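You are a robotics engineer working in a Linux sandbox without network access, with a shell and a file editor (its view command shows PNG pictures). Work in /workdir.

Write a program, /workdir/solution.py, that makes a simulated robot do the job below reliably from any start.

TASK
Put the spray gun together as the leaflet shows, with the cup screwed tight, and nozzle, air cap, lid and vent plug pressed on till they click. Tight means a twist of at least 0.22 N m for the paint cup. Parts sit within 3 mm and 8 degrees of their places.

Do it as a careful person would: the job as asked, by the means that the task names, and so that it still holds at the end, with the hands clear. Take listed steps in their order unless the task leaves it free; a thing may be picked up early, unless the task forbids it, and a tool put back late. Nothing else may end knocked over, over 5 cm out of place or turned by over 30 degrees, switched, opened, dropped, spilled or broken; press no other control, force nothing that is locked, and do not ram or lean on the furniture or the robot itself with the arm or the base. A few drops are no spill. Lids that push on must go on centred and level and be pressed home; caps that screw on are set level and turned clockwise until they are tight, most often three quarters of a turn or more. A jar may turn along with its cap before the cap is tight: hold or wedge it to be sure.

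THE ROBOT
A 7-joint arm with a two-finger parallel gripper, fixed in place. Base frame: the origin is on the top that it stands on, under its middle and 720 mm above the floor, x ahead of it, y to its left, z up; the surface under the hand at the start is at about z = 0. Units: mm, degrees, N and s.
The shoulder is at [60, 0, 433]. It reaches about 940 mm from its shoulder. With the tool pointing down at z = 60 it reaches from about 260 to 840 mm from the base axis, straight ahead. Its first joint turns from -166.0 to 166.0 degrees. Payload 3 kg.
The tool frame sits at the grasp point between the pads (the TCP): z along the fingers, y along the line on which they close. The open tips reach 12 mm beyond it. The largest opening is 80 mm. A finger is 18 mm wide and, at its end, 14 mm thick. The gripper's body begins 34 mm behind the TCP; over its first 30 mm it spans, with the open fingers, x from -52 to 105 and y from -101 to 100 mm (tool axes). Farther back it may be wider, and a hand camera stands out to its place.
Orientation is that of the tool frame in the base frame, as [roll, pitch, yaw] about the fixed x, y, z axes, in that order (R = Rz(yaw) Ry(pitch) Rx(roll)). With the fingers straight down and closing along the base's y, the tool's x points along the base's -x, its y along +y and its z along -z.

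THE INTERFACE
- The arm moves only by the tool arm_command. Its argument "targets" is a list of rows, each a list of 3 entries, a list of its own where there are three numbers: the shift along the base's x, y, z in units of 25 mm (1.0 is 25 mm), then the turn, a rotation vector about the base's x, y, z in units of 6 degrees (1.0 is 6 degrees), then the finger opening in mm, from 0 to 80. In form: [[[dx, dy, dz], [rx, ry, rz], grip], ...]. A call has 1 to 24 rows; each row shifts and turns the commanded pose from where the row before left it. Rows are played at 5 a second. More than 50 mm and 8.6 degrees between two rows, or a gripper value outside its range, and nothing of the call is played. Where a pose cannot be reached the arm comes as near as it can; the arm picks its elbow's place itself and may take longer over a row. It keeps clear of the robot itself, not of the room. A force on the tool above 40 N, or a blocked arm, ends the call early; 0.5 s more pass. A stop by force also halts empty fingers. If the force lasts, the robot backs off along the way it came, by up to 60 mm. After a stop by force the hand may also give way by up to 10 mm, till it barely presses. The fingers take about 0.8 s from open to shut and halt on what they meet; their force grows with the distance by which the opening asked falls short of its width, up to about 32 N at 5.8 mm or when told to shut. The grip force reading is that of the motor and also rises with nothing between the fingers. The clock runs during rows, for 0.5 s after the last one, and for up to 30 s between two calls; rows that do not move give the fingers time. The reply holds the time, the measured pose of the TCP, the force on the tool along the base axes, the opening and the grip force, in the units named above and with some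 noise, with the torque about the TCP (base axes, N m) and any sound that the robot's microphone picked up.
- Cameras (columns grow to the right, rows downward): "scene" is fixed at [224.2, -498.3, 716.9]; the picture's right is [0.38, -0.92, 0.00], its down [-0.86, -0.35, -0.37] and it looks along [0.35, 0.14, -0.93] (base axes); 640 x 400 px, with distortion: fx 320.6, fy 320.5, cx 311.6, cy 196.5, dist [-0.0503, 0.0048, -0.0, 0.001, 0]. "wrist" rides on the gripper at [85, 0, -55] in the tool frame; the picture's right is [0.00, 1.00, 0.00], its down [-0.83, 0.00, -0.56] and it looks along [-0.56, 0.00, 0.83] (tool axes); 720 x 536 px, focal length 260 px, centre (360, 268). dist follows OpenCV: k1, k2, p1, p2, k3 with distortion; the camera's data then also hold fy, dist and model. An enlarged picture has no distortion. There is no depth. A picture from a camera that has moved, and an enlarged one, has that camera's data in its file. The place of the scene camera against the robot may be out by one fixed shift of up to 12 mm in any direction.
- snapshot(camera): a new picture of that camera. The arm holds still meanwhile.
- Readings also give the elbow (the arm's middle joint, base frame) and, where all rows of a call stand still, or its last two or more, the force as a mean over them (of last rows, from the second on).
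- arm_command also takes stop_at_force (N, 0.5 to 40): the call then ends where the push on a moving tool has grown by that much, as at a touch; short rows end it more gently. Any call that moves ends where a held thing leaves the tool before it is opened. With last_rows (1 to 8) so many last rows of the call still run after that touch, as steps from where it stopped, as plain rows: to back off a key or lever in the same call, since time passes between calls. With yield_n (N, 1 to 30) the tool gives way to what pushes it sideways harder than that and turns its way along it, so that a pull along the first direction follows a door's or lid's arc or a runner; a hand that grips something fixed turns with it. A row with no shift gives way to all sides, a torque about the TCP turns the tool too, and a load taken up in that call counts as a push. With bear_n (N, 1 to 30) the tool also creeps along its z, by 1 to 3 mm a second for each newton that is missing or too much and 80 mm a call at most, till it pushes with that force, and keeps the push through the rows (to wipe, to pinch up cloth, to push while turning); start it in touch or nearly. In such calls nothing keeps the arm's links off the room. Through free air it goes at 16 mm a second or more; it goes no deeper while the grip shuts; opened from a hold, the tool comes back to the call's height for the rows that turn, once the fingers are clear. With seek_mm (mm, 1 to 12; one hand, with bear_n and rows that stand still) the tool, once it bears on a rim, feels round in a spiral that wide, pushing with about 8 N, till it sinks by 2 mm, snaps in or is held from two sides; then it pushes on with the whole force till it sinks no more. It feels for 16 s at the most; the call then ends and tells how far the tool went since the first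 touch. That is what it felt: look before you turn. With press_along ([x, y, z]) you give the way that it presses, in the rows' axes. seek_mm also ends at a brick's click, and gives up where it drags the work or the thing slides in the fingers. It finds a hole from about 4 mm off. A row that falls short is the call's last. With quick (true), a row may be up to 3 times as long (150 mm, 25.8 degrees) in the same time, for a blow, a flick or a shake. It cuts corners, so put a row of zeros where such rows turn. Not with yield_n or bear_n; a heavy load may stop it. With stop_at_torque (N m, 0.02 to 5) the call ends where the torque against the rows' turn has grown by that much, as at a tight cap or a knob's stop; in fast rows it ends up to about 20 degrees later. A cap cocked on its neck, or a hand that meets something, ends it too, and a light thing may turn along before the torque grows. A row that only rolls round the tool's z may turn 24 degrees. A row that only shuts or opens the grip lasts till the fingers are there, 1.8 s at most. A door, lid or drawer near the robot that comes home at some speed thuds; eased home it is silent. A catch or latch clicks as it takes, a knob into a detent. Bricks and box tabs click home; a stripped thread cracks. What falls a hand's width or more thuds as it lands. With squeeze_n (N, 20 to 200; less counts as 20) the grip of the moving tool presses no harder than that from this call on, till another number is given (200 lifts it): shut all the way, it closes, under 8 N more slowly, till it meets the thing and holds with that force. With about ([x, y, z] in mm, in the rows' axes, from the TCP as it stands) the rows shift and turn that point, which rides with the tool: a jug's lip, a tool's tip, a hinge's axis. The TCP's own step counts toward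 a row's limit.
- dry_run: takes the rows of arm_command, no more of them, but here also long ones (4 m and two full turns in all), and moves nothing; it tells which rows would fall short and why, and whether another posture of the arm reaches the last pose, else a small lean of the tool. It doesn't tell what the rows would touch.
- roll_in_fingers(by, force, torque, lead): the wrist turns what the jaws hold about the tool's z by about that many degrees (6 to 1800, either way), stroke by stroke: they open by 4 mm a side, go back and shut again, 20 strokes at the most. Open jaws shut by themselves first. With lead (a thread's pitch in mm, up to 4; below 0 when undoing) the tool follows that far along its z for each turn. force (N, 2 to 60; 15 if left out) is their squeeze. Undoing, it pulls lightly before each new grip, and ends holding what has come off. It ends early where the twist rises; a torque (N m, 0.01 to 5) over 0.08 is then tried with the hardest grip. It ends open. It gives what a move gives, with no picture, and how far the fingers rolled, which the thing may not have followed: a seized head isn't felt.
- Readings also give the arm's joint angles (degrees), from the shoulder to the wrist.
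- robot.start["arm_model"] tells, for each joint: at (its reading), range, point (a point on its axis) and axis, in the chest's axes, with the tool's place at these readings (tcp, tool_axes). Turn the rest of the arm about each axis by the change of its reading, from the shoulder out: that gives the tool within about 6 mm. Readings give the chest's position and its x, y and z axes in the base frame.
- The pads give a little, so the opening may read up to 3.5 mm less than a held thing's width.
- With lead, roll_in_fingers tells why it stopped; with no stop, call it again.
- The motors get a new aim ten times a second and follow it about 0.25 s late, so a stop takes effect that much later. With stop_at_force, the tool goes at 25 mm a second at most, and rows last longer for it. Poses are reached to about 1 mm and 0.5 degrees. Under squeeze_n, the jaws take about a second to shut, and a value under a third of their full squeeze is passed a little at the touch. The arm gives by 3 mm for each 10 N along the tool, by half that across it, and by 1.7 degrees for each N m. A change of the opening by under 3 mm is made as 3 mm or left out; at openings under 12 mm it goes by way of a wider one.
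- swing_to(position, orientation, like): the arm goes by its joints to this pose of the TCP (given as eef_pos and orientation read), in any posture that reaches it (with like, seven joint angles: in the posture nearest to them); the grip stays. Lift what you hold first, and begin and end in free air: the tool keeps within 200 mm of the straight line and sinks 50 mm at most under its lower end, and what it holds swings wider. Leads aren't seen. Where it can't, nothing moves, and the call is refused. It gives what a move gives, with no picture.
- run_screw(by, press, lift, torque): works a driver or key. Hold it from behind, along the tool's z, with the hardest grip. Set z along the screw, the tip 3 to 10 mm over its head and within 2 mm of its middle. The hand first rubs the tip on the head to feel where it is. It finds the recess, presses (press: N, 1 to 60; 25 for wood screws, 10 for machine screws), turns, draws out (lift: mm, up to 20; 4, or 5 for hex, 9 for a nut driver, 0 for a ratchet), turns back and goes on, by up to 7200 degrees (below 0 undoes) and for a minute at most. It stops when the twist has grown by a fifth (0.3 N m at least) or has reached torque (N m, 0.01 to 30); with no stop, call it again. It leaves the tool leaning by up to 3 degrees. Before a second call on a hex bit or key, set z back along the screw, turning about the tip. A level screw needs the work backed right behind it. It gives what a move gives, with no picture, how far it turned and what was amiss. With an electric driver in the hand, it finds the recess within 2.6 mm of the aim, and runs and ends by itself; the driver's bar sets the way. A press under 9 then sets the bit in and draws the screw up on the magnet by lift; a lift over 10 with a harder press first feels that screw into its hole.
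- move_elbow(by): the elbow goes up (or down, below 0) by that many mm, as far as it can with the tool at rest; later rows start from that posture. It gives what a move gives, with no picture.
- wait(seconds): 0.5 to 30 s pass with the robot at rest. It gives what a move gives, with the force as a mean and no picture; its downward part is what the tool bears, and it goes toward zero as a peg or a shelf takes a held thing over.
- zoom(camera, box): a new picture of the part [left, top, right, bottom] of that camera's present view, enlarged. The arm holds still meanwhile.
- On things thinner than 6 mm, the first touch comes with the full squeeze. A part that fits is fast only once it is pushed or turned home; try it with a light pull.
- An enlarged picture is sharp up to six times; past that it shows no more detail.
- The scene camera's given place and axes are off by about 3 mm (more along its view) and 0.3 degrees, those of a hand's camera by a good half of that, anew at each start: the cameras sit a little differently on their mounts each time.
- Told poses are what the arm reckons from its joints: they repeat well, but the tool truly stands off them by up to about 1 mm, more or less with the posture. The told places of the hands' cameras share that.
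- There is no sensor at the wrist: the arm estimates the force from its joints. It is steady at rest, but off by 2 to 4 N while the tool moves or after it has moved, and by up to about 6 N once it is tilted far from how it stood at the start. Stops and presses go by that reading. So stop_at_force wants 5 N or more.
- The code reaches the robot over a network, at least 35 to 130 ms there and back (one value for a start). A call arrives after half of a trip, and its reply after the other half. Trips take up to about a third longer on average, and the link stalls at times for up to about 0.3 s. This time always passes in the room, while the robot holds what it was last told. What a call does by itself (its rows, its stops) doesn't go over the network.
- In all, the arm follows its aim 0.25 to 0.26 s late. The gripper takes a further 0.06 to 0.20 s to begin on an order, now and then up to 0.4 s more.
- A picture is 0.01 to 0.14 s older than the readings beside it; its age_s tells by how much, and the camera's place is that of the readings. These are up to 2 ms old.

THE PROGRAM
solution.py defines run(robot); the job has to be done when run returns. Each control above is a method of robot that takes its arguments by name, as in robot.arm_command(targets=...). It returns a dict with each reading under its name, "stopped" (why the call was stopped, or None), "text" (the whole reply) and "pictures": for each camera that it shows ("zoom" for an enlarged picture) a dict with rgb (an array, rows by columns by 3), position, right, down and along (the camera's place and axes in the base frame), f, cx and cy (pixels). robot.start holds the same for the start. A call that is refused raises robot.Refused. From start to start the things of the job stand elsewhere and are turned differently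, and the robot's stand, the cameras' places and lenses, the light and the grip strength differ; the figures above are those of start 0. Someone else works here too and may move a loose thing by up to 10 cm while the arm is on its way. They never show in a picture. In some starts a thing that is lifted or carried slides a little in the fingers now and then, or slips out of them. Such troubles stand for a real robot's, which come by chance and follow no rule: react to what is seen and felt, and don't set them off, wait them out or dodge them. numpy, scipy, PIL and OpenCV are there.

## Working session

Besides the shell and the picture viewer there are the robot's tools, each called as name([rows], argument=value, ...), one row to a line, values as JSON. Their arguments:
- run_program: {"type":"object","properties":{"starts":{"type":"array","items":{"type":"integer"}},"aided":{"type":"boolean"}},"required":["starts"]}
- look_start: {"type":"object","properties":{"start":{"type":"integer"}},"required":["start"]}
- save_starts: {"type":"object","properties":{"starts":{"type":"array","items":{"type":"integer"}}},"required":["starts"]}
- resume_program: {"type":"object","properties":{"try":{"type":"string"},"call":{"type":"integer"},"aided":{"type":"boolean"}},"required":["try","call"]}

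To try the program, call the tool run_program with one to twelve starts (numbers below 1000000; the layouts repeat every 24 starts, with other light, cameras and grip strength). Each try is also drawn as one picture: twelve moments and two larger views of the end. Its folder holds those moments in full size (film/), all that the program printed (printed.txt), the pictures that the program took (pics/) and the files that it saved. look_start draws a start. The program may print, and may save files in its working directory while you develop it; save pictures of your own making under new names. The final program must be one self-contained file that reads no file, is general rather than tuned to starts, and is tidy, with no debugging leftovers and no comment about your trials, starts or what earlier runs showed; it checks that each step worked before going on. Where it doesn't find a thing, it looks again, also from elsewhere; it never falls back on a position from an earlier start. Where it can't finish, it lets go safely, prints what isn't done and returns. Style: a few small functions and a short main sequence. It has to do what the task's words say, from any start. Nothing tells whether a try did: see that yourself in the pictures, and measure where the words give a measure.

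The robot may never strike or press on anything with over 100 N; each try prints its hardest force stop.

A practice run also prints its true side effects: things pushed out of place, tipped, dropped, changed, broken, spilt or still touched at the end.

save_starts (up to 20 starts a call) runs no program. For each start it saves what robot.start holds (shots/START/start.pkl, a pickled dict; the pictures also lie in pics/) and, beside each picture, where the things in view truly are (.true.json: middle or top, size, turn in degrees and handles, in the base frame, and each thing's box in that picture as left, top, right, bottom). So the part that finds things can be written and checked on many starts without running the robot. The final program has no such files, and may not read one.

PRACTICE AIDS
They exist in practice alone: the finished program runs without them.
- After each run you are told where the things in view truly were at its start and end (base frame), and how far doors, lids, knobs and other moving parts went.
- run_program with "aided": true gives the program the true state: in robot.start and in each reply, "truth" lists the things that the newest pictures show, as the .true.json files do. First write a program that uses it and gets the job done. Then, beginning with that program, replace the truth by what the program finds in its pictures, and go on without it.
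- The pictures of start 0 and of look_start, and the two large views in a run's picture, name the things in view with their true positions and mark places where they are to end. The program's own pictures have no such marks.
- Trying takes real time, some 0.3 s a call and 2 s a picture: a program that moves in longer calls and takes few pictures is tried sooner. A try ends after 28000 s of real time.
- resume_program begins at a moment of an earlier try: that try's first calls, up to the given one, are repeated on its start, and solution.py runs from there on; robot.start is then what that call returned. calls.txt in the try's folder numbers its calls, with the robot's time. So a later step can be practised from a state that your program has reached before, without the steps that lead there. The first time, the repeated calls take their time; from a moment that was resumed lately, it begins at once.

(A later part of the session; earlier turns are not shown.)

```bash
cd /workdir; wc -l src/*.py; cat src/70_assembling.py
```

```text
   104 src/10_geometry.py
   124 src/20_kinematics.py
   189 src/30_room.py
    64 src/35_picture.py
   143 src/36_shapes.py
    29 src/37_models.py
    45 src/38_bench.py
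   117 src/39_parts.py
   207 src/40_arm.py
   178 src/45_finding.py
   216 src/50_planning.py
   281 src/60_looking.py
   178 src/65_handling.py
   177 src/70_assembling.py
    33 src/80_main.py
  2085 total
# ---------------------------------------------------------------- putting parts on the gun

TIGHT = 0.33
PITCH = 1.5

# The tries at a socket: how far to aim aside, and how widely to feel round. Parts that click would tip while feeling.
STRAIGHT_TRIES = [(0, 0), (1.8, 0), (-1.8, 0), (0, 3)]
FEELING_TRIES = [(0, 2.5), (0, 4), (0, 6)]


def feel_in(job, part, seat, seek):
    """Push the part in the fingers into its socket, feeling round for it if need be; tells whether it will stay."""
    arm, inward = job.arm, -seat[:3, 2]

    def proud():
        return local(seat, (arm.pose @ arm.held)[:3, 3])[2]

    arm.line(shift(inward * (part.seat.clear - part.seat.meets)) @ arm.aim, step=4, stop_at_force=7)
    arm.push(inward, 8, proud() + 1.5)
    if seek and proud() > part.seat.stays + 0.7 * bool(part.press):
        arm.bear(inward, 10, seek_mm=seek)
    for force in (15, 21, 27) if part.press else [0]:
        if force:
            arm.push(inward, force)
        seen = look_on_gun(job, part)
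        if seen is None or norm(seen[:2, 3]) > 2.5 or angle_between(seen[:3, 2], Z) > (30 if part is SEAL else 12):
            return False
        if seen[2, 3] < part.seat.stays and proud() < part.seat.stays + 1:
            return True
        if seen[2, 3] > part.seat.meets - 1.2:
            return False
    return False


def put_on(job, part):
    """Bring the part in the fingers to its socket, put it in as far as the grip can, and let go."""
    arm, seat = job.arm, job.seat(part)
    arm.offers += 1
    options = ways_to_set(job.room, part, seat_goal(part, seat), arm.held, least=-2)
    roll = inverse(seat @ upright(part.seat.proud)) @ options[arm.carry_to_best(options)][1][2] @ arm.held

    def tool_at(distance, aside=0.0):
        return shift(aside * np.cross(seat[:3, 2], arm.pose[:3, 1])) @ seat @ upright(distance) @ roll @ inverse(arm.held)

    for aside, seek in STRAIGHT_TRIES if part.clicks else FEELING_TRIES:
        arm.move(tool_at(part.seat.clear + 7), step=10)
        before = arm.held
        if not look_in_hand(job) or norm(difference(before, arm.held)[1]) > 14:
            raise Trouble("it has slipped in the fingers")
        seat, _ = look_at_seat(job, part)
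        arm.move(tool_at(part.seat.clear + 2, aside), step=4)
        arm.settle(tool_at(part.seat.clear + 2, aside))
        if feel_in(job, part, seat, seek):
            let_go(job, job.mounted)
            return
        arm.move(shift(seat[:3, 2] * (part.seat.clear + 4 - local(seat, (arm.pose @ arm.held)[:3, 3])[2])) @ arm.pose, step=5)
    arm.move(tool_at(part.seat.clear + STAND_OFF), step=10)
    raise Trouble("it does not go into its socket")


def press_home(job, part):
    """Press a part home with the fingers: with their tips from above, with their sides along the barrel."""
    arm, seat, (face, opening) = job.arm, job.seat(part), part.press
    out = seat[:3, 2]
    if out[2] > 0.5:
        touches = [frame(carry(seat, (face + 12) * Z), -Z, heading(yaw)) for yaw in range(0, 360, 15)]
    else:
        touches = [frame(carry(seat, (face + 8.8) * Z) + 3.2 * Z, -Z, side * out) for side in (1, -1)]
    start = max(local(seat, job.mounted[part][:3, 3])[2] + 7, part.seat.meets)
    ways = [[shift(out * (start + 10) + 30 * Z) @ touch, shift(out * start) @ touch, touch] for touch in touches]
    fingers, body = least_gaps(job.room, np.array(ways), part, opening, opening)
    options = [(max(0, 1 - gap / 10), way) for way, gap, near in zip(ways, body, fingers) if gap > 2 and near > 0]
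    above, near, touch = options[arm.go_to_best(options)][1]
    arm.grip(opening)
    arm.move(shift(out * 10) @ near, step=15)
    arm.move(near, step=5)
    arm.settle(near)
    arm.push(-out, 7, start + 3)
    for force in (24, 27, 33, 38, 33) if part.clicks else (16, 24, 32):
        clicked = "snap" in arm.heard
        arm.push(-out, force)
        short = (arm.pose[:3, 3] - touch[:3, 3]) @ out
        if short < -2.5 or (clicked if part.clicks else short < 1.0):
            break
    arm.move(shift(out * 10) @ near, step=8)
    arm.move(above)
    arm.grip(80)
    return not part.clicks or "snap" in arm.heard or abs(short) < 1.3


def screw_tight(job, part):
    """Take the cup from above and turn it clockwise till the twist says that it is tight."""
    arm, pose = job.arm, job.mounted[part]
    top = frame(carry(job.seat(part), (local(job.seat(part), pose[:3, 3])[2] + 72) * Z), -Z)
    options = [(0.0, [shift(45 * Z) @ top @ spin(Z, start)] + [top @ spin(Z, start + turn) for turn in range(0, 121, 30)])
               for start in range(0, 360, 30)]
    arm.move(options[arm.go_to_best(options)][1][1], step=5, stop_at_force=10)
    arm.grip(0)
    arm.bear(-Z, 5)
    for _ in range(6):
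        stopped = arm.call("roll_in_fingers", by=720, force=30, torque=TIGHT, lead=PITCH)["stopped"]
        arm.opening = 80.0
        if stopped:
            break
    arm.rest()
    arm.move(frame(arm.pose[:3, 3] + 55 * Z, -Z, arm.pose[:3, 0]), step=11)
    return "torque asked for" in (stopped or "")


def take_off(job, part):
    """Take a part that sits askew off the gun again, with the grasp that put it on, unless it is stuck."""
    arm, pose = job.arm, job.mounted[part]
    goal = seat_goal(part, job.seat(part))._replace(poses=np.array([pose @ spin(Z, roll) for roll in part.rolls]))
    options = [(cost, poses[::-1]) for cost, poses in ways_to_set(job.room, part, goal, arm.held, least=-1)]
    _, tool, _, away = options[arm.go_to_best(options)][1]
    arm.grip(min(80, part.width + 12))
    arm.move(tool, step=5, stop_at_force=8)
    shut_on(job, part, inverse(tool) @ pose if part is CAP else arm.held)
    if arm.line(away, step=3, stop_at_force=25):
        let_go(job, job.mounted)


def sits_within(job, part, proud, degrees):
    """Whether a part on the gun, as it was last seen, is that near to its seat."""
    seen = inverse(job.seat(part)) @ job.mounted[part]
    rolled = part is CAP and abs(seen[1, 0]) > 0.13
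    return -5 < seen[2, 3] < proud and angle_between(seen[:3, 2], Z) < degrees and not rolled


def make_fast(job, part):
    """Press or screw a part that is on the gun home, and see that it is."""
    fast = "snap" in job.arm.heard if part.clicks else part not in (SEAL, CUP)
    for attempt in range(3):
        if not inspect(job, part, afresh=attempt == 2):
            raise Trouble("it is not on the gun")
        if fast and (sits_within(job, part, 0.9, 3) or attempt == 2 and sits_within(job, part, 2.0, 6)):
            job.note(part, job.seat(part), job.mounted)
            return
        if attempt < 2 and (part.press or part is CUP):
            fast = press_home(job, part) if part.press else screw_tight(job, part)
    take_off(job, part)
    raise Trouble("it did not go home")


def get_clear(job):
    """After trouble, take the hand back out into free air."""
    arm = job.arm
    if not arm.part and arm.opening == 0 and arm.width > 3:
        arm.grip(min(80, arm.width + 9))
    ways = [[shift(distance * direction) @ arm.pose for distance in (10, 30)]
            for direction in (-arm.pose[:3, 2], Z, job.bench.gun[:3, 0])]
    gaps = [job.room.gaps_along(arm.posture, way, arm.balls()) for way in ways]
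    for k in np.argsort([-gap.sum() for gap in gaps]):
        if gaps[k][0] < 12 and gaps[k][-1] > gaps[k][0] and arm.can_follow(ways[k]):
            arm.line(ways[k][-1], step=5, stop_at_force=15)
            return


def assemble(job, part):
    """Put one part on and make it fast, trying again as long as there is hope."""
    job.arm.heard = ""
    for _ in range(9):
        try:
            if not job.arm.part and part not in job.loose and norm(job.arm.pose[:3, 3] - job.seat(part)[:3, 3]) < 150:
                inspect(job, part)
            if part not in job.mounted:
                fetch(job, part)
                job.arm.heard = ""
                put_on(job, part)
            make_fast(job, part)
            return
        except Trouble as trouble:
            print(f"Trouble with the {part.name}: {trouble}.")
            get_clear(job)
    raise Trouble(f"the {part.name} would not go on")
```

```bash
cd /workdir; cat src/65_handling.py src/80_main.py
```

```text
# ---------------------------------------------------------------- taking parts and laying them down

def tilts_for_laying(part, pose):
    """The tilts at which to lay a part down: as it lies now, but first, if that is upside down, so that it tips over."""
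    same = min(part.tilts, key=lambda tilt: abs(tilt - angle_between(pose[:3, 2], Z)))
    return [same - 90, same - 75, same - 60, same] if same > 120 else [same]


def choose_taking(job, part):
    """Plans for taking a loose part, and the goal to lay it at first if it cannot well go straight on the gun."""
    pose = job.loose[part]
    direct = plan_taking(job.arm, part, pose, seat_goal(part, job.seat(part)))
    if direct and direct[0].cost < 8:
        return direct, None
    for tilt in tilts_for_laying(part, pose):
        goal = table_goal(job.room, job.bench, part, tilt, pose[:3, 3])
        moves = plan_taking(job.arm, part, pose, goal, loose=True)
        if moves and (not direct or moves[0].cost < direct[0].cost - 3):
            return moves, goal
    if not direct:
        raise NoWay("there is no way to take it")
    return direct, None


def hover(arm, plans):
    """Bring the open hand over a part, by the first plan that the arm can get to."""
    arm.grip(80)
    for plan in plans[:4]:
        try:
            arm.travel(hovering(plan.tool), plan.posture)
            return plan
        except NoWay as trouble:
            problem = trouble
    raise problem


def carried_along(part, before, after):
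    """The shift and turn on the table that take a part from one pose to the other."""
    start, end = part.middle(before), part.middle(after)
    lying = abs(before[2, 2]) < 0.97
    turn = np.degrees(np.arctan2(np.cross(before[:3, 2], after[:3, 2])[2], before[:2, 2] @ after[:2, 2])) if lying else 0.0
    return shift([end[0], end[1], start[2]]) @ spin(Z, turn) @ shift(-start)


def shut_on(job, part, held):
    """Shut the fingers on a part, which then has that pose in the tool's frame."""
    arm = job.arm
    arm.grip(0)
    arm.rest()
    arm.part, arm.held, arm.offers = part, held, 0
    job.forget(part)


def close_on(job, part, plan):
    """Go down on a part from above it, shut the fingers and lift it."""
    arm, tool = job.arm, plan.tool
    arm.grip(plan.opening)
    job.room.failed.append(tool)
    if not arm.can_follow([backed(tool, 24), tool, shift(LIFT * Z) @ tool, hovering(tool)]):
        raise Trouble("the arm cannot get down to it")
    arm.move(backed(tool, 24), stop_at_force=12)
    arm.move(backed(tool, 5), step=5, stop_at_force=8)
    arm.settle(backed(tool, 5))
    arm.line(backed(arm.aim, -5), step=1.7, stop_at_force=7)
    if norm(arm.pose[:3, 3] - tool[:3, 3]) > 3:
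        raise Trouble("the fingers met something")
    shut_on(job, part, shift([1, 0, 1] * local(arm.pose, tool[:3, 3])) @ plan.held)
    job.room.failed.pop()
    arm.move(shift(LIFT * Z) @ tool, step=5)
    arm.move(hovering(tool), step=15)


def take(job, part):
    """Take a loose part; gives the goal at which to lay it down first, if any."""
    plans, goal = choose_taking(job, part)
    for _ in range(4):
        pose = job.loose[part]
        plan = hover(job.arm, plans)
        look_before_taking(job, part)
        seen = job.loose[part]
        change = carried_along(part, pose, seen)
        tool = change @ plan.tool
        expected = change @ pose
        fingers, body = least_gaps(job.room, np.array([[backed(tool, back) for back in (0, 8, 20)]]), part, plan.opening, part.width)
        if (norm(part.middle(seen) - part.middle(pose)) < 6 and angle_between(seen[:3, 2], pose[:3, 2]) < 8
                and (part is not CAP or norm(np.cross(seen[:3, 0], expected[:3, 0])) < 0.1) and fingers > 0.2 and body > 0.5):
            close_on(job, part, plan._replace(tool=tool))
            return goal
        plans, goal = choose_taking(job, part)
    raise Trouble("it does not hold still")


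def let_go(job, known):
    """Open the fingers, note where the part is left, and take the hand away."""
    arm, part = job.arm, job.arm.part
    job.note(part, arm.pose @ arm.held, known)
    arm.part = None
    arm.grip(min(80, arm.width + 9))
    arm.move(backed(arm.pose, BACK_OFF), step=11)
    arm.grip(80)


def lay_down(job, goal=None):
    """Lay the part in the hand gently on an open spot of the table."""
    arm, part = job.arm, job.arm.part
    goals = [goal] if goal else []
    goals += [table_goal(job.room, job.bench, part, tilt, arm.pose[:3, 3])
              for tilt in sorted(part.tilts, key=lambda tilt: abs(tilt - angle_between(part.seat.pose[:3, 2], Z)))]
    for drop in (0, 4, 10, 25):
        for goal in goals:
            options = ways_to_set(job.room, part, goal._replace(poses=shift(drop * Z) @ goal.poses), arm.held)
            if arm.choose(options, effort=1):
                tool = options[arm.carry_to_best(options)][1][2]
                arm.move(shift(6 * Z) @ tool, step=5, stop_at_force=10)
                arm.line(shift(-1.5 * Z) @ tool, step=1.5, stop_at_force=6)
                let_go(job, job.loose)
                return
    raise Trouble("there is no way to lay it down")


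def can_go_on(job, part):
    """Whether the fingers hold the part across its band, in a way that lets it go on the gun."""
    arm = job.arm
    lean = np.degrees(np.arctan2(-arm.held[0, 2], -arm.held[2, 2]))
    if abs(arm.width - part.width + 0.7) > 3 or abs(arm.held[1, 2]) > 0.12 or lean > part.leans[1] + 9 or arm.offers > 1:
        return False
    return bool(arm.choose(ways_to_set(job.room, part, seat_goal(part, job.seat(part)), arm.held, least=-2), effort=1))


def look_again(job, part):
    """Look closely for a loose part where it should be; tells whether it is there."""
    seen = look_closely(job, part, job.loose[part])
    job.forget(part)
    if seen:
        job.note(part, seen.pose, job.loose)
    return bool(seen)


def push_clear(job, part):
    """Push a part that cannot be taken where it lies to a more open spot."""
    arm, pose = job.arm, job.loose[part]
    pushes = plan_pushing(arm, part, pose)
    if not pushes:
        raise NoWay("there is no way to take it or to push it")
    arm.grip(pushes[0][1])
    options = [(cost, poses) for cost, opening, poses in pushes if opening == arm.opening]
    _, start, _, end, _ = options[arm.go_to_best(options)][1]
    job.room.failed.append(start)
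    arm.move(backed(start, 15), stop_at_force=10)
    arm.move(start, step=3, stop_at_force=7)
    arm.line(end, step=4, stop_at_force=10)
    job.note(part, shift((arm.pose - start)[:3, 3] * [1, 1, 0]) @ pose, job.loose)
    arm.move(backed(arm.pose, BACK_OFF), step=11)
    if look_again(job, part) and norm(part.middle(job.loose[part]) - part.middle(pose)) > 4:
        job.room.failed.pop()


def fetch(job, part):
    """Get a part into the fingers so that it can go on the gun."""
    for _ in range(5):
        goal = None
        if not job.arm.part:
            survey(job, [part])
            if part not in job.loose:
                raise Trouble("it was not found")
            try:
                goal = take(job, part)
            except NoWay:
                if part in job.loose and look_again(job, part):
                    push_clear(job, part)
                continue
        if look_in_hand(job) and not goal and can_go_on(job, part):
            return
        lay_down(job, goal)
        look_again(job, part)
    raise Trouble("it could not be taken the right way")


# ---------------------------------------------------------------- the job

def learn_bench(job):
    calibrate_camera(job.arm)
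    job.bench = Bench(job.room, find_gun(job.arm))
    measure_leaflet(job)
    measure_gun(job)
    survey(job, PARTS)


def leave(job):
    """Lay down what is still in the fingers, and lift the open hand clear of the work."""
    arm = job.arm
    try:
        if arm.part:
            lay_down(job)
        arm.grip(80)
        if job.bench:
            go_to_view(arm, carry(job.bench.gun, [(0, -60, 150)]), 330)
    except Trouble as trouble:
        print(f"The hand could not be parked: {trouble}.")


def run(robot):
    job, left = Job(robot), list(PARTS)
    try:
        learn_bench(job)
        while left:
            assemble(job, left[0])
            print(f"The {left.pop(0).name} is on.")
    except Trouble as trouble:
        print(f"Stopped, as {trouble}. Not done: {', '.join(part.name for part in left)}.")
    leave(job)
```

```bash
cd /workdir; cat src/10_geometry.py src/20_kinematics.py src/30_room.py
```

```text
"""Put the spray gun together: nozzle, air cap, strainer, seal, cup, sieve, lid, vent plug.

Units are mm, N and degrees (joint angles in radians). A pose is a 4 x 4 matrix.
"""
from collections import Counter, namedtuple
from copy import copy
from functools import cached_property
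from operator import itemgetter

import cv2
import numpy as np
from scipy.linalg import block_diag
from scipy.spatial.transform import Rotation

X, Y, Z = np.eye(3)
BASE = np.eye(4)


class Trouble(Exception):
    """A step did not go as planned."""


class NoWay(Trouble):
    """The arm finds no way to a place."""


# ---------------------------------------------------------------- geometry

def norm(v):
    return np.linalg.norm(v, axis=-1)


def unit(v):
    v = np.asarray(v, float)
    return v / np.maximum(norm(v), 1e-9)[..., None]


def heading(degrees):
    return np.array([np.cos(np.radians(degrees)), np.sin(np.radians(degrees)), 0.0])


def angle_between(a, b):
    return np.degrees(np.arccos(np.clip((unit(a) * unit(b)).sum(-1), -1, 1)))


def shift(offset):
    pose = np.eye(4)
    pose[:3, 3] = offset
    return pose


def spin(axis, degrees):
    pose = np.eye(4)
    pose[:3, :3] = Rotation.from_rotvec(np.multiply(axis, degrees), degrees=True).as_matrix()
    return pose


def frame(origin, z, x=None):
    """The pose at origin with this z axis, and its x axis as near to x as can be."""
    z = unit(z)
    if x is None or norm(np.cross(z, x)) < 1e-6:
        x = X if abs(z[0]) < 0.9 else Y
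    y = unit(np.cross(z, x))
    pose = shift(origin)
    pose[:3, :3] = np.column_stack([np.cross(y, z), y, z])
    return pose


def inverse(pose):
    return np.linalg.inv(pose)


def carry(pose, points):
    """Points given in the pose's frame, in the outer frame."""
    return np.asarray(points, float) @ pose[:3, :3].T + pose[:3, 3]


def local(pose, points):
    """Points of the outer frame, in the pose's frame."""
    return (np.asarray(points, float) - pose[:3, 3]) @ pose[:3, :3]


def difference(start, end):
    """The shift and the rotation vector (degrees) that lead from one pose to the other."""
    turn = Rotation.from_matrix(end[:3, :3] @ start[:3, :3].T).as_rotvec(degrees=True)
    return end[:3, 3] - start[:3, 3], turn


def moved(pose, move, turn):
    """The pose, shifted and turned about its own origin by a rotation vector (degrees)."""
    return shift(pose[:3, 3] + move) @ spin(turn, 1) @ shift(-pose[:3, 3]) @ pose


def in_steps(start, end, step, turn):
    """The poses after start on the straight way to end, at most step mm and turn degrees apart."""
    move, rotation = difference(start, end)
    count = int(max(norm(move) / step, norm(rotation) / turn)) + 1
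    return [moved(start, move * k / count, rotation * k / count) for k in range(1, count + 1)]


def grid(*values):
    return np.stack(np.meshgrid(*values, indexing="ij"), -1).reshape(-1, len(values)).astype(float)


# ---------------------------------------------------------------- the arm's kinematics and shape

SHOULDER = np.array([60.0, 0.0, 433.0])
UPPER_ARM = np.array([82.5, 0.0, 316.0])
FOREARM = np.array([-82.5, 0.0, 384.0])
WRIST_TO_TCP = np.array([-88.0, 0.0, 207.0])
JOINT_AXES = (2, 1, 2, 1, 2, 1, 2)
JOINT_RANGE = np.radians([[-164, 164], [-99, 99], [-164, 164], [6, 174], [-164, 164], [-33, 179], [-209, 119]])

# Balls (x, y, z, radius) that fill each link, in that link's frame.
LINK_BALLS = [np.array(balls, float) for balls in (
    [(0, 0, -190, 60), (0, 0, -130, 58), (0, -30, -60, 58), (0, -70, 0, 58), (0, 0, 0, 58)],
    [(0, 70, 0, 58), (0, 35, 60, 58), (0, 0, 120, 58), (0, 0, 180, 58)],
    [(0, 0, 235, 58), (45, 30, 280, 55), (82, 55, 316, 55)],
    [(0, 0, 0, 55), (0, -55, 0, 55), (-40, -30, 40, 55), (-82, 0, 75, 58), (-82, 0, 120, 58)],
    [(0, 0, -230, 58), (0, 35, -190, 50), (0, 70, -150, 40), (0, 85, -110, 36), (0, 90, -70, 36),
     (0, 85, -30, 42), (0, 80, 0, 50), (0, 35, 0, 52)],
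    [(0, 0, 0, 54), (-45, 0, 0, 52), (-52, 0, -38, 48), (-90, 0, -45, 52), (-88, 0, -10, 50), (-88, 0, 25, 50)])]
HAND_BALLS = np.vstack([
    grid([-16, 0, 16], np.linspace(-96, 96, 15), [-39], [8]),
    grid([0], np.linspace(-80, 80, 7), [-58, -84], [27]),
    grid([-47], [-14, 0, 14], [-50], [8]), grid([-40], [-8, 8], [-58, -72], [17]),
    grid([91], [-7, 7], [-62], [20]),
    [(65, 0, -78, 11), (45, 0, -86, 11), (0, 0, -135, 54), (0, -55, -127, 30), (0, -78, -122, 24), (0, 70, -118, 16),
     (0, 92, -105, 16)]])
FINGER_BALLS = np.vstack([
    grid([-4.5, 0, 4.5], [0, 7, 14], [12], [0]), grid([-9, 9], np.linspace(0, 14, 4), [12, 6, 0, -7], [0]),
    grid([-3, 3], [7], [5, -3], [6]), grid([-4, 4], [15], [-14], [7]), grid([-4, 4], [20], [-26], [8])])


def twist(frames, axis, angle):
    """Rotation matrices, turned about one of their own axes."""
    i, j = (axis + 1) % 3, (axis + 2) % 3
    cos, sin = np.cos(angle)[:, None], np.sin(angle)[:, None]
    out = frames.copy()
    out[..., i] = cos * frames[..., i] + sin * frames[..., j]
    out[..., j] = cos * frames[..., j] - sin * frames[..., i]
    return out


def link_frames(postures):
    """Axes and origins of the seven links for an array of postures; the last is the tool."""
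    axes, frames = [], np.tile(np.eye(3), (len(postures), 1, 1))
    for axis, angle in zip(JOINT_AXES, postures.T):
        frames = twist(frames, axis, angle)
        axes.append(frames)
    shoulder = np.tile(SHOULDER, (len(postures), 1))
    elbow = shoulder + axes[2] @ UPPER_ARM
    wrist = elbow + axes[3] @ FOREARM
    return axes, [shoulder, shoulder, shoulder, elbow, wrist, wrist, wrist + axes[5] @ WRIST_TO_TCP]


def postures_for(pose):
    """The postures that reach a tool pose, sampled over the last joint."""
    q7 = np.radians(np.arange(-205.0, 118.0, 4.0))
    sixth = twist(np.tile(pose[:3, :3], (len(q7), 1, 1)), 2, -q7)
    reach = pose[:3, 3] - sixth @ WRIST_TO_TCP - SHOULDER
    a, b = norm(UPPER_ARM), norm(FOREARM)
    seen = np.einsum("nij,ni->nj", sixth, reach)
    with np.errstate(invalid="ignore"):
        q4 = np.radians(angle_between(UPPER_ARM, FOREARM)) + np.arccos((norm(reach) ** 2 - a * a - b * b) / (2 * a * b))
        across = UPPER_ARM[0] * np.cos(q4) - UPPER_ARM[2] * np.sin(q4) + FOREARM[0]
        along = UPPER_ARM[0] * np.sin(q4) + UPPER_ARM[2] * np.cos(q4) + FOREARM[2]
        roll = np.arcsin(-seen[:, 1] / across)
    found = []
    for q5 in (roll, np.pi - roll):
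        q6 = np.arctan2(across * np.cos(q5), along) - np.arctan2(seen[:, 0], seen[:, 2])
        third = twist(twist(twist(sixth, 1, -q6), 2, -q5), 1, -q4)
        for side in (1, -1):
            q1 = np.arctan2(side * third[:, 1, 2], side * third[:, 0, 2])
            q2 = side * np.arccos(np.clip(third[:, 2, 2], -1, 1))
            q3 = np.arctan2(side * third[:, 2, 1], -side * third[:, 2, 0])
            found.append(np.column_stack([q1, q2, q3, q4, q5, q6, q7]))
    found = np.vstack(found)
    middle = JOINT_RANGE.mean(1)
    found = (found[np.isfinite(found).all(1)] - middle + np.pi) % (2 * np.pi) - np.pi + middle
    return found[joint_room(found) > 0]


def joint_room(postures):
    """How far the nearest joint limit is, in degrees."""
    return np.degrees(np.minimum(postures - JOINT_RANGE[:, 0], JOINT_RANGE[:, 1] - postures).min(-1))


def follow(postures, pose):
    """Move the postures as little as possible to a tool pose nearby; tells which of them got there."""
    for _ in range(6):
        axes, origins = link_frames(postures)
        hinges = [frames[:, :, axis] for frames, axis in zip(axes, JOINT_AXES)]
        jacobian = np.stack([np.hstack([np.cross(hinge, origins[6] - origin), 200 * hinge])
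                             for hinge, origin in zip(hinges, origins)], -1)
        turn = Rotation.from_matrix(pose[:3, :3] @ axes[6].transpose(0, 2, 1)).as_rotvec()
        error = np.hstack([pose[:3, 3] - origins[6], 200 * turn])
        normal = jacobian @ jacobian.transpose(0, 2, 1) + 30 * np.eye(6)
        step = (jacobian.transpose(0, 2, 1) @ np.linalg.solve(normal, error[..., None]))[..., 0]
        postures = postures + step / np.maximum(1, np.abs(step).max(1, keepdims=True) / 0.3)
    return postures, norm(error) < 1.0


def hand_balls(opening):
    """The hand and both fingers as balls in the tool frame."""
    finger = FINGER_BALLS + [0, opening / 2, 0, 0]
    return np.vstack([HAND_BALLS, finger, finger * [1, -1, 1, 1]])


def link_balls(postures, tool_balls):
    """For each link, the centres (postures, balls, 3) and the radii of its balls."""
    return [(np.einsum("nij,kj->nki", frames, balls[:, :3]) + origin[:, None], balls[:, 3])
            for frames, origin, balls in zip(*link_frames(postures), LINK_BALLS + [tool_balls])]


def link_margin(postures):
    """The room to leave round the links: more with the wrist bent back, where a swing may end far from the posture asked."""
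    return 8 + 24 * np.clip(-np.degrees(postures[:, 5]) / 8, 0, 1)


def strain(postures):
    """A cost that favours postures with the elbow up, a straight wrist and room at the limits."""
    room = np.degrees(np.minimum(postures - JOINT_RANGE[:, 0], JOINT_RANGE[:, 1] - postures))
    cramped = (np.maximum(0, 1 - room / [25, 15, 25, 12, 25, 20, 25]) ** 2).sum(1)
    stretched = np.maximum(0, 1 - (np.degrees(postures[:, 3]) - 27) / 25) ** 2
    return 3 * cramped + 3 * stretched + 0.25 * postures[:, 2] ** 2 + 0.2 * postures[:, 4] ** 2


# ---------------------------------------------------------------- obstacles and paths

Block = namedtuple("Block", "pose half round")


def box(pose, low, high):
    low, high = np.array(low, float), np.array(high, float)
    return Block(pose @ shift((low + high) / 2), (high - low) / 2, False)


def rod(pose, start, end, radius):
    start, end = np.array(start, float), np.array(end, float)
    return Block(pose @ frame((start + end) / 2, end - start), np.array([radius, radius, norm(end - start) / 2]), True)


def block_distance(block, points):
    p = np.abs(local(block.pose, points))
    if block.round:
        over = np.column_stack([np.hypot(p[:, 0], p[:, 1]), p[:, 2]]) - block.half[1:]
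    else:
        over = p - block.half
    return norm(np.maximum(over, 0)) + np.minimum(over.max(1), 0)


def gap_to(blocks, centres, radii, far=40.0):
    """For each set of balls (sets, balls, 3), its clearance from the blocks, up to far."""
    points, radii = centres.reshape(-1, 3), np.tile(radii, len(centres))
    low, high = (points - radii[:, None] - far).T.copy(), (points + radii[:, None] + far).T.copy()
    gaps = np.full(len(points), far)
    for block in blocks:
        middle, extent = block.pose[:3, 3], np.abs(block.pose[:3, :3]) @ block.half
        near = np.flatnonzero(low[2] < middle[2] + extent[2])
        for k in range(3):
            near = near[(low[k, near] < middle[k] + extent[k]) & (high[k, near] > middle[k] - extent[k])]
        if len(near):
            gaps[near] = np.minimum(gaps[near], block_distance(block, points[near]) - radii[near])
    return gaps.reshape(len(centres), -1).min(1)


def shadowed(eye, points, blocks):
    """Which points lie behind one of the blocks, seen from the eye."""
    hidden = np.zeros(len(points), bool)
    for block in blocks:
        start, ends = local(block.pose, eye), local(block.pose, points)
        with np.errstate(divide="ignore", invalid="ignore"):
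            times = (np.array([-block.half, block.half])[:, None] - start) / (ends - start)
        enter, leave = times.min(0).max(1), times.max(0).min(1)
        hidden |= (enter < leave) & (leave > 0) & (enter < 1)
    return hidden


STAND = [box(BASE, (-198, -130, 72), (149, 219, 101)), rod(BASE, (10, 0, 0), (10, 0, 75), 115),
         rod(BASE, (-160, 172, 100), (-160, 172, 1300), 28), rod(BASE, (-160, 172, 100), (-160, 172, 116), 46),
         rod(BASE, (60, 0, 100), (60, 0, 245), 100), box(BASE, (-98, -92, 100), (70, 92, 200))]
CLUTTER_HEIGHT = 40.0


class Room:
    """Everything that the arm has to keep clear of, as named lists of blocks, and the tool poses that did no good."""

    def __init__(self, scene_camera):
        self.things = {"stand": STAND, "table": [box(BASE, (-2000, -2000, -200), (2000, 2000, 0))],
                       "scene camera": [box(shift(scene_camera), (-45, -45, -35), (45, 45, 400))]}
        self.failed, self.random = [], np.random.default_rng(0)

    def blocks(self, without=()):
        return [block for name, blocks in self.things.items() if name not in without for block in blocks]

    def reluctance(self, poses):
        """A cost for tool poses that are like those that did no good."""
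        costs = np.zeros(len(poses))
        for old in self.failed:
            costs += 4 * np.exp(-np.square((poses - old)[:, :3] / [0.5, 0.5, 0.5, 18]).sum((1, 2)))
        return costs

    def tool_gap(self, poses, balls, without=()):
        """The clearance of balls that ride on the tool, for an array of tool poses."""
        if not len(poses):
            return np.zeros(0)
        centres = np.einsum("nij,kj->nki", poses[:, :3, :3], balls[:, :3]) + poses[:, None, :3, 3]
        return gap_to(self.blocks(without), centres, balls[:, 3], far=15.0)

    def arm_gap(self, postures, tool_balls, with_tool=True):
        """The clearance of the arm from the room and from itself, for an array of postures."""
        links = link_balls(postures, tool_balls)

        def joined(*which):
            return np.concatenate([links[k][0] for k in which], 1), np.concatenate([links[k][1] for k in which])

        def apart(one, other):
            return (norm(one[0][:, :, None] - other[0][:, None]) - one[1][:, None] - other[1]).min((1, 2))

        big = tool_balls[:, 3] > 10
        hand = links[6][0][:, big], links[6][1][big]
        gaps = [gap_to(self.blocks(), *joined(2, 3, 4, 5)) - link_margin(postures),
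                apart(joined(4, 5), joined(0, 1)), apart(hand, joined(0, 1, 2, 3)) - 5,
                apart(hand, (links[4][0][:, :4], links[4][1][:4])) + 10]
        if with_tool:
            gaps.append(gap_to(self.blocks(), *links[6]))
        return np.min(gaps, 0)

    def gaps_along(self, posture, poses, tool_balls, with_tool=True):
        """The clearance of the arm in a posture, and at each of the poses as it moves straight on through them."""
        postures = [posture[None]]
        for pose in poses:
            postures.append(follow(postures[-1], pose)[0])
        return self.arm_gap(np.vstack(postures), tool_balls, with_tool)

    def route(self, start, goal, tool_balls):
        """Postures between which the arm can swing freely from start to goal, or None."""
        def gap(postures):
            axes, origins = link_frames(postures)
            lowest = (axes[6][:, 2] @ tool_balls[:, :3].T - tool_balls[:, 3]).min(1) + origins[6][:, 2]
            return np.minimum(self.arm_gap(postures, tool_balls), np.maximum(lowest - CLUTTER_HEIGHT, 3))

        at_ends = gap(np.array([start, goal]))

        def free(a, b):
            steps = np.linspace(a, b, int(np.degrees(np.abs(b - a).max()) / 1.5) + 2)
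            from_ends = np.degrees(np.abs(steps[:, None] - [start, goal]).max(2))
            needed = np.minimum(18.0, (at_ends - 1.5 + 0.5 * from_ends).min(1))
            return all((gap(steps[k]) >= needed[k]).all() for k in (slice(2, None, 5), slice(None)) if len(steps[k]))

        path = [start, goal] if free(start, goal) else self.grow_trees(start, goal, free)
        if path is None:
            return None
        short = [0]
        while short[-1] < len(path) - 1:
            here = short[-1]
            short.append(next(k for k in range(len(path) - 1, here, -1) if k == here + 1 or free(path[here], path[k])))
        return [path[k] for k in short]

    def grow_trees(self, start, goal, free):
        """Grow a tree of postures from each end until the two meet."""
        trees = [[[start]], [[goal]]]
        for count in range(1, 700):
            own, other = trees[count % 2], trees[1 - count % 2]
            aim = start + self.random.random() * (goal - start) + self.random.normal(0, 0.35 + count / 500, 7)
            aim = np.clip(aim, JOINT_RANGE[:, 0] + 0.08, JOINT_RANGE[:, 1] - 0.08)
            branch = min(own, key=lambda b: norm(b[-1] - aim))
            new = branch[-1] + unit(aim - branch[-1]) * min(norm(aim - branch[-1]), self.random.uniform(0.2, 0.9))
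            if not free(branch[-1], new):
                continue
            own.append(branch + [new])
            for meeting in sorted(other, key=lambda b: norm(b[-1] - new))[:2]:
                if free(new, meeting[-1]):
                    path = own[-1] + meeting[::-1]
                    return path if count % 2 == 0 else path[::-1]
        return None

    def low_way(self, start, end, turn, tool_balls):
        """Tool poses from start to end, turning as given and no higher than the things in between ask for, or None."""
        move = end[:3, 3] - start[:3, 3]
        shares = np.linspace(0, 1, int(max(norm(move[:2]) / 19, norm(turn) / 6)) + 2)
        poses = np.array([moved(start, share * move, share * turn) for share in shares])
        poses[:, 2, 3] = CLUTTER_HEIGHT - (poses[:, 2, :3] @ tool_balls[:, :3].T - tool_balls[:, 3]).min(1)
        blocked = np.arange(len(poses))
        for _ in range(35):
            blocked = blocked[self.tool_gap(poses[blocked], tool_balls) < 14]
            poses[blocked, 2, 3] += 10
        heights = np.concatenate([[start[2, 3]], poses[:, 2, 3], [end[2, 3]]])
        apart = np.abs(np.arange(len(heights)) - np.arange(1, len(heights) - 1)[:, None])
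        poses[:, 2, 3] = (heights - 18 * np.maximum(apart - 1, 0)).max(1)
        way = [start] + [pose for a, b in zip([start, *poses], [*poses, end]) for pose in in_steps(a, b, 27, 7)]
        gaps = self.tool_gap(np.array(way), tool_balls)
        return way if gaps.min() > min(6, gaps[0], gaps[-1]) - 1 else None

    def postures_along(self, poses, tool_balls, first=None):
        """The postures from which straight moves lead through the poses, the postures they end in, and their costs."""
        first = postures = postures_for(poses[0]) if first is None else first
        costs = strain(first)
        for k, pose in enumerate(poses):
            if not len(postures):
                break
            after, there = follow(postures, pose) if k else (postures, True)
            gaps = self.arm_gap(after, tool_balls, with_tool=False)
            good = there & (joint_room(after) > 2.5) & (gaps > 0) & (np.abs(after - postures).max(1) < 0.8)
            costs = np.maximum(costs, strain(after) + np.maximum(0, 1 - gaps / 20))
            first, postures, costs = first[good], after[good], costs[good]
        return first, postures, costs


def is_gentle(start, goal):
    """Whether the tool stays near the straight line in a swing from one posture to the other."""
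    tool = link_frames(np.linspace(start, goal, 13))[1][6]
    straight = np.linspace(tool[0], tool[-1], 13)
    return norm(tool - straight).max() < 110 and tool[:, 2].min() > straight[:, 2].min() - 25
```

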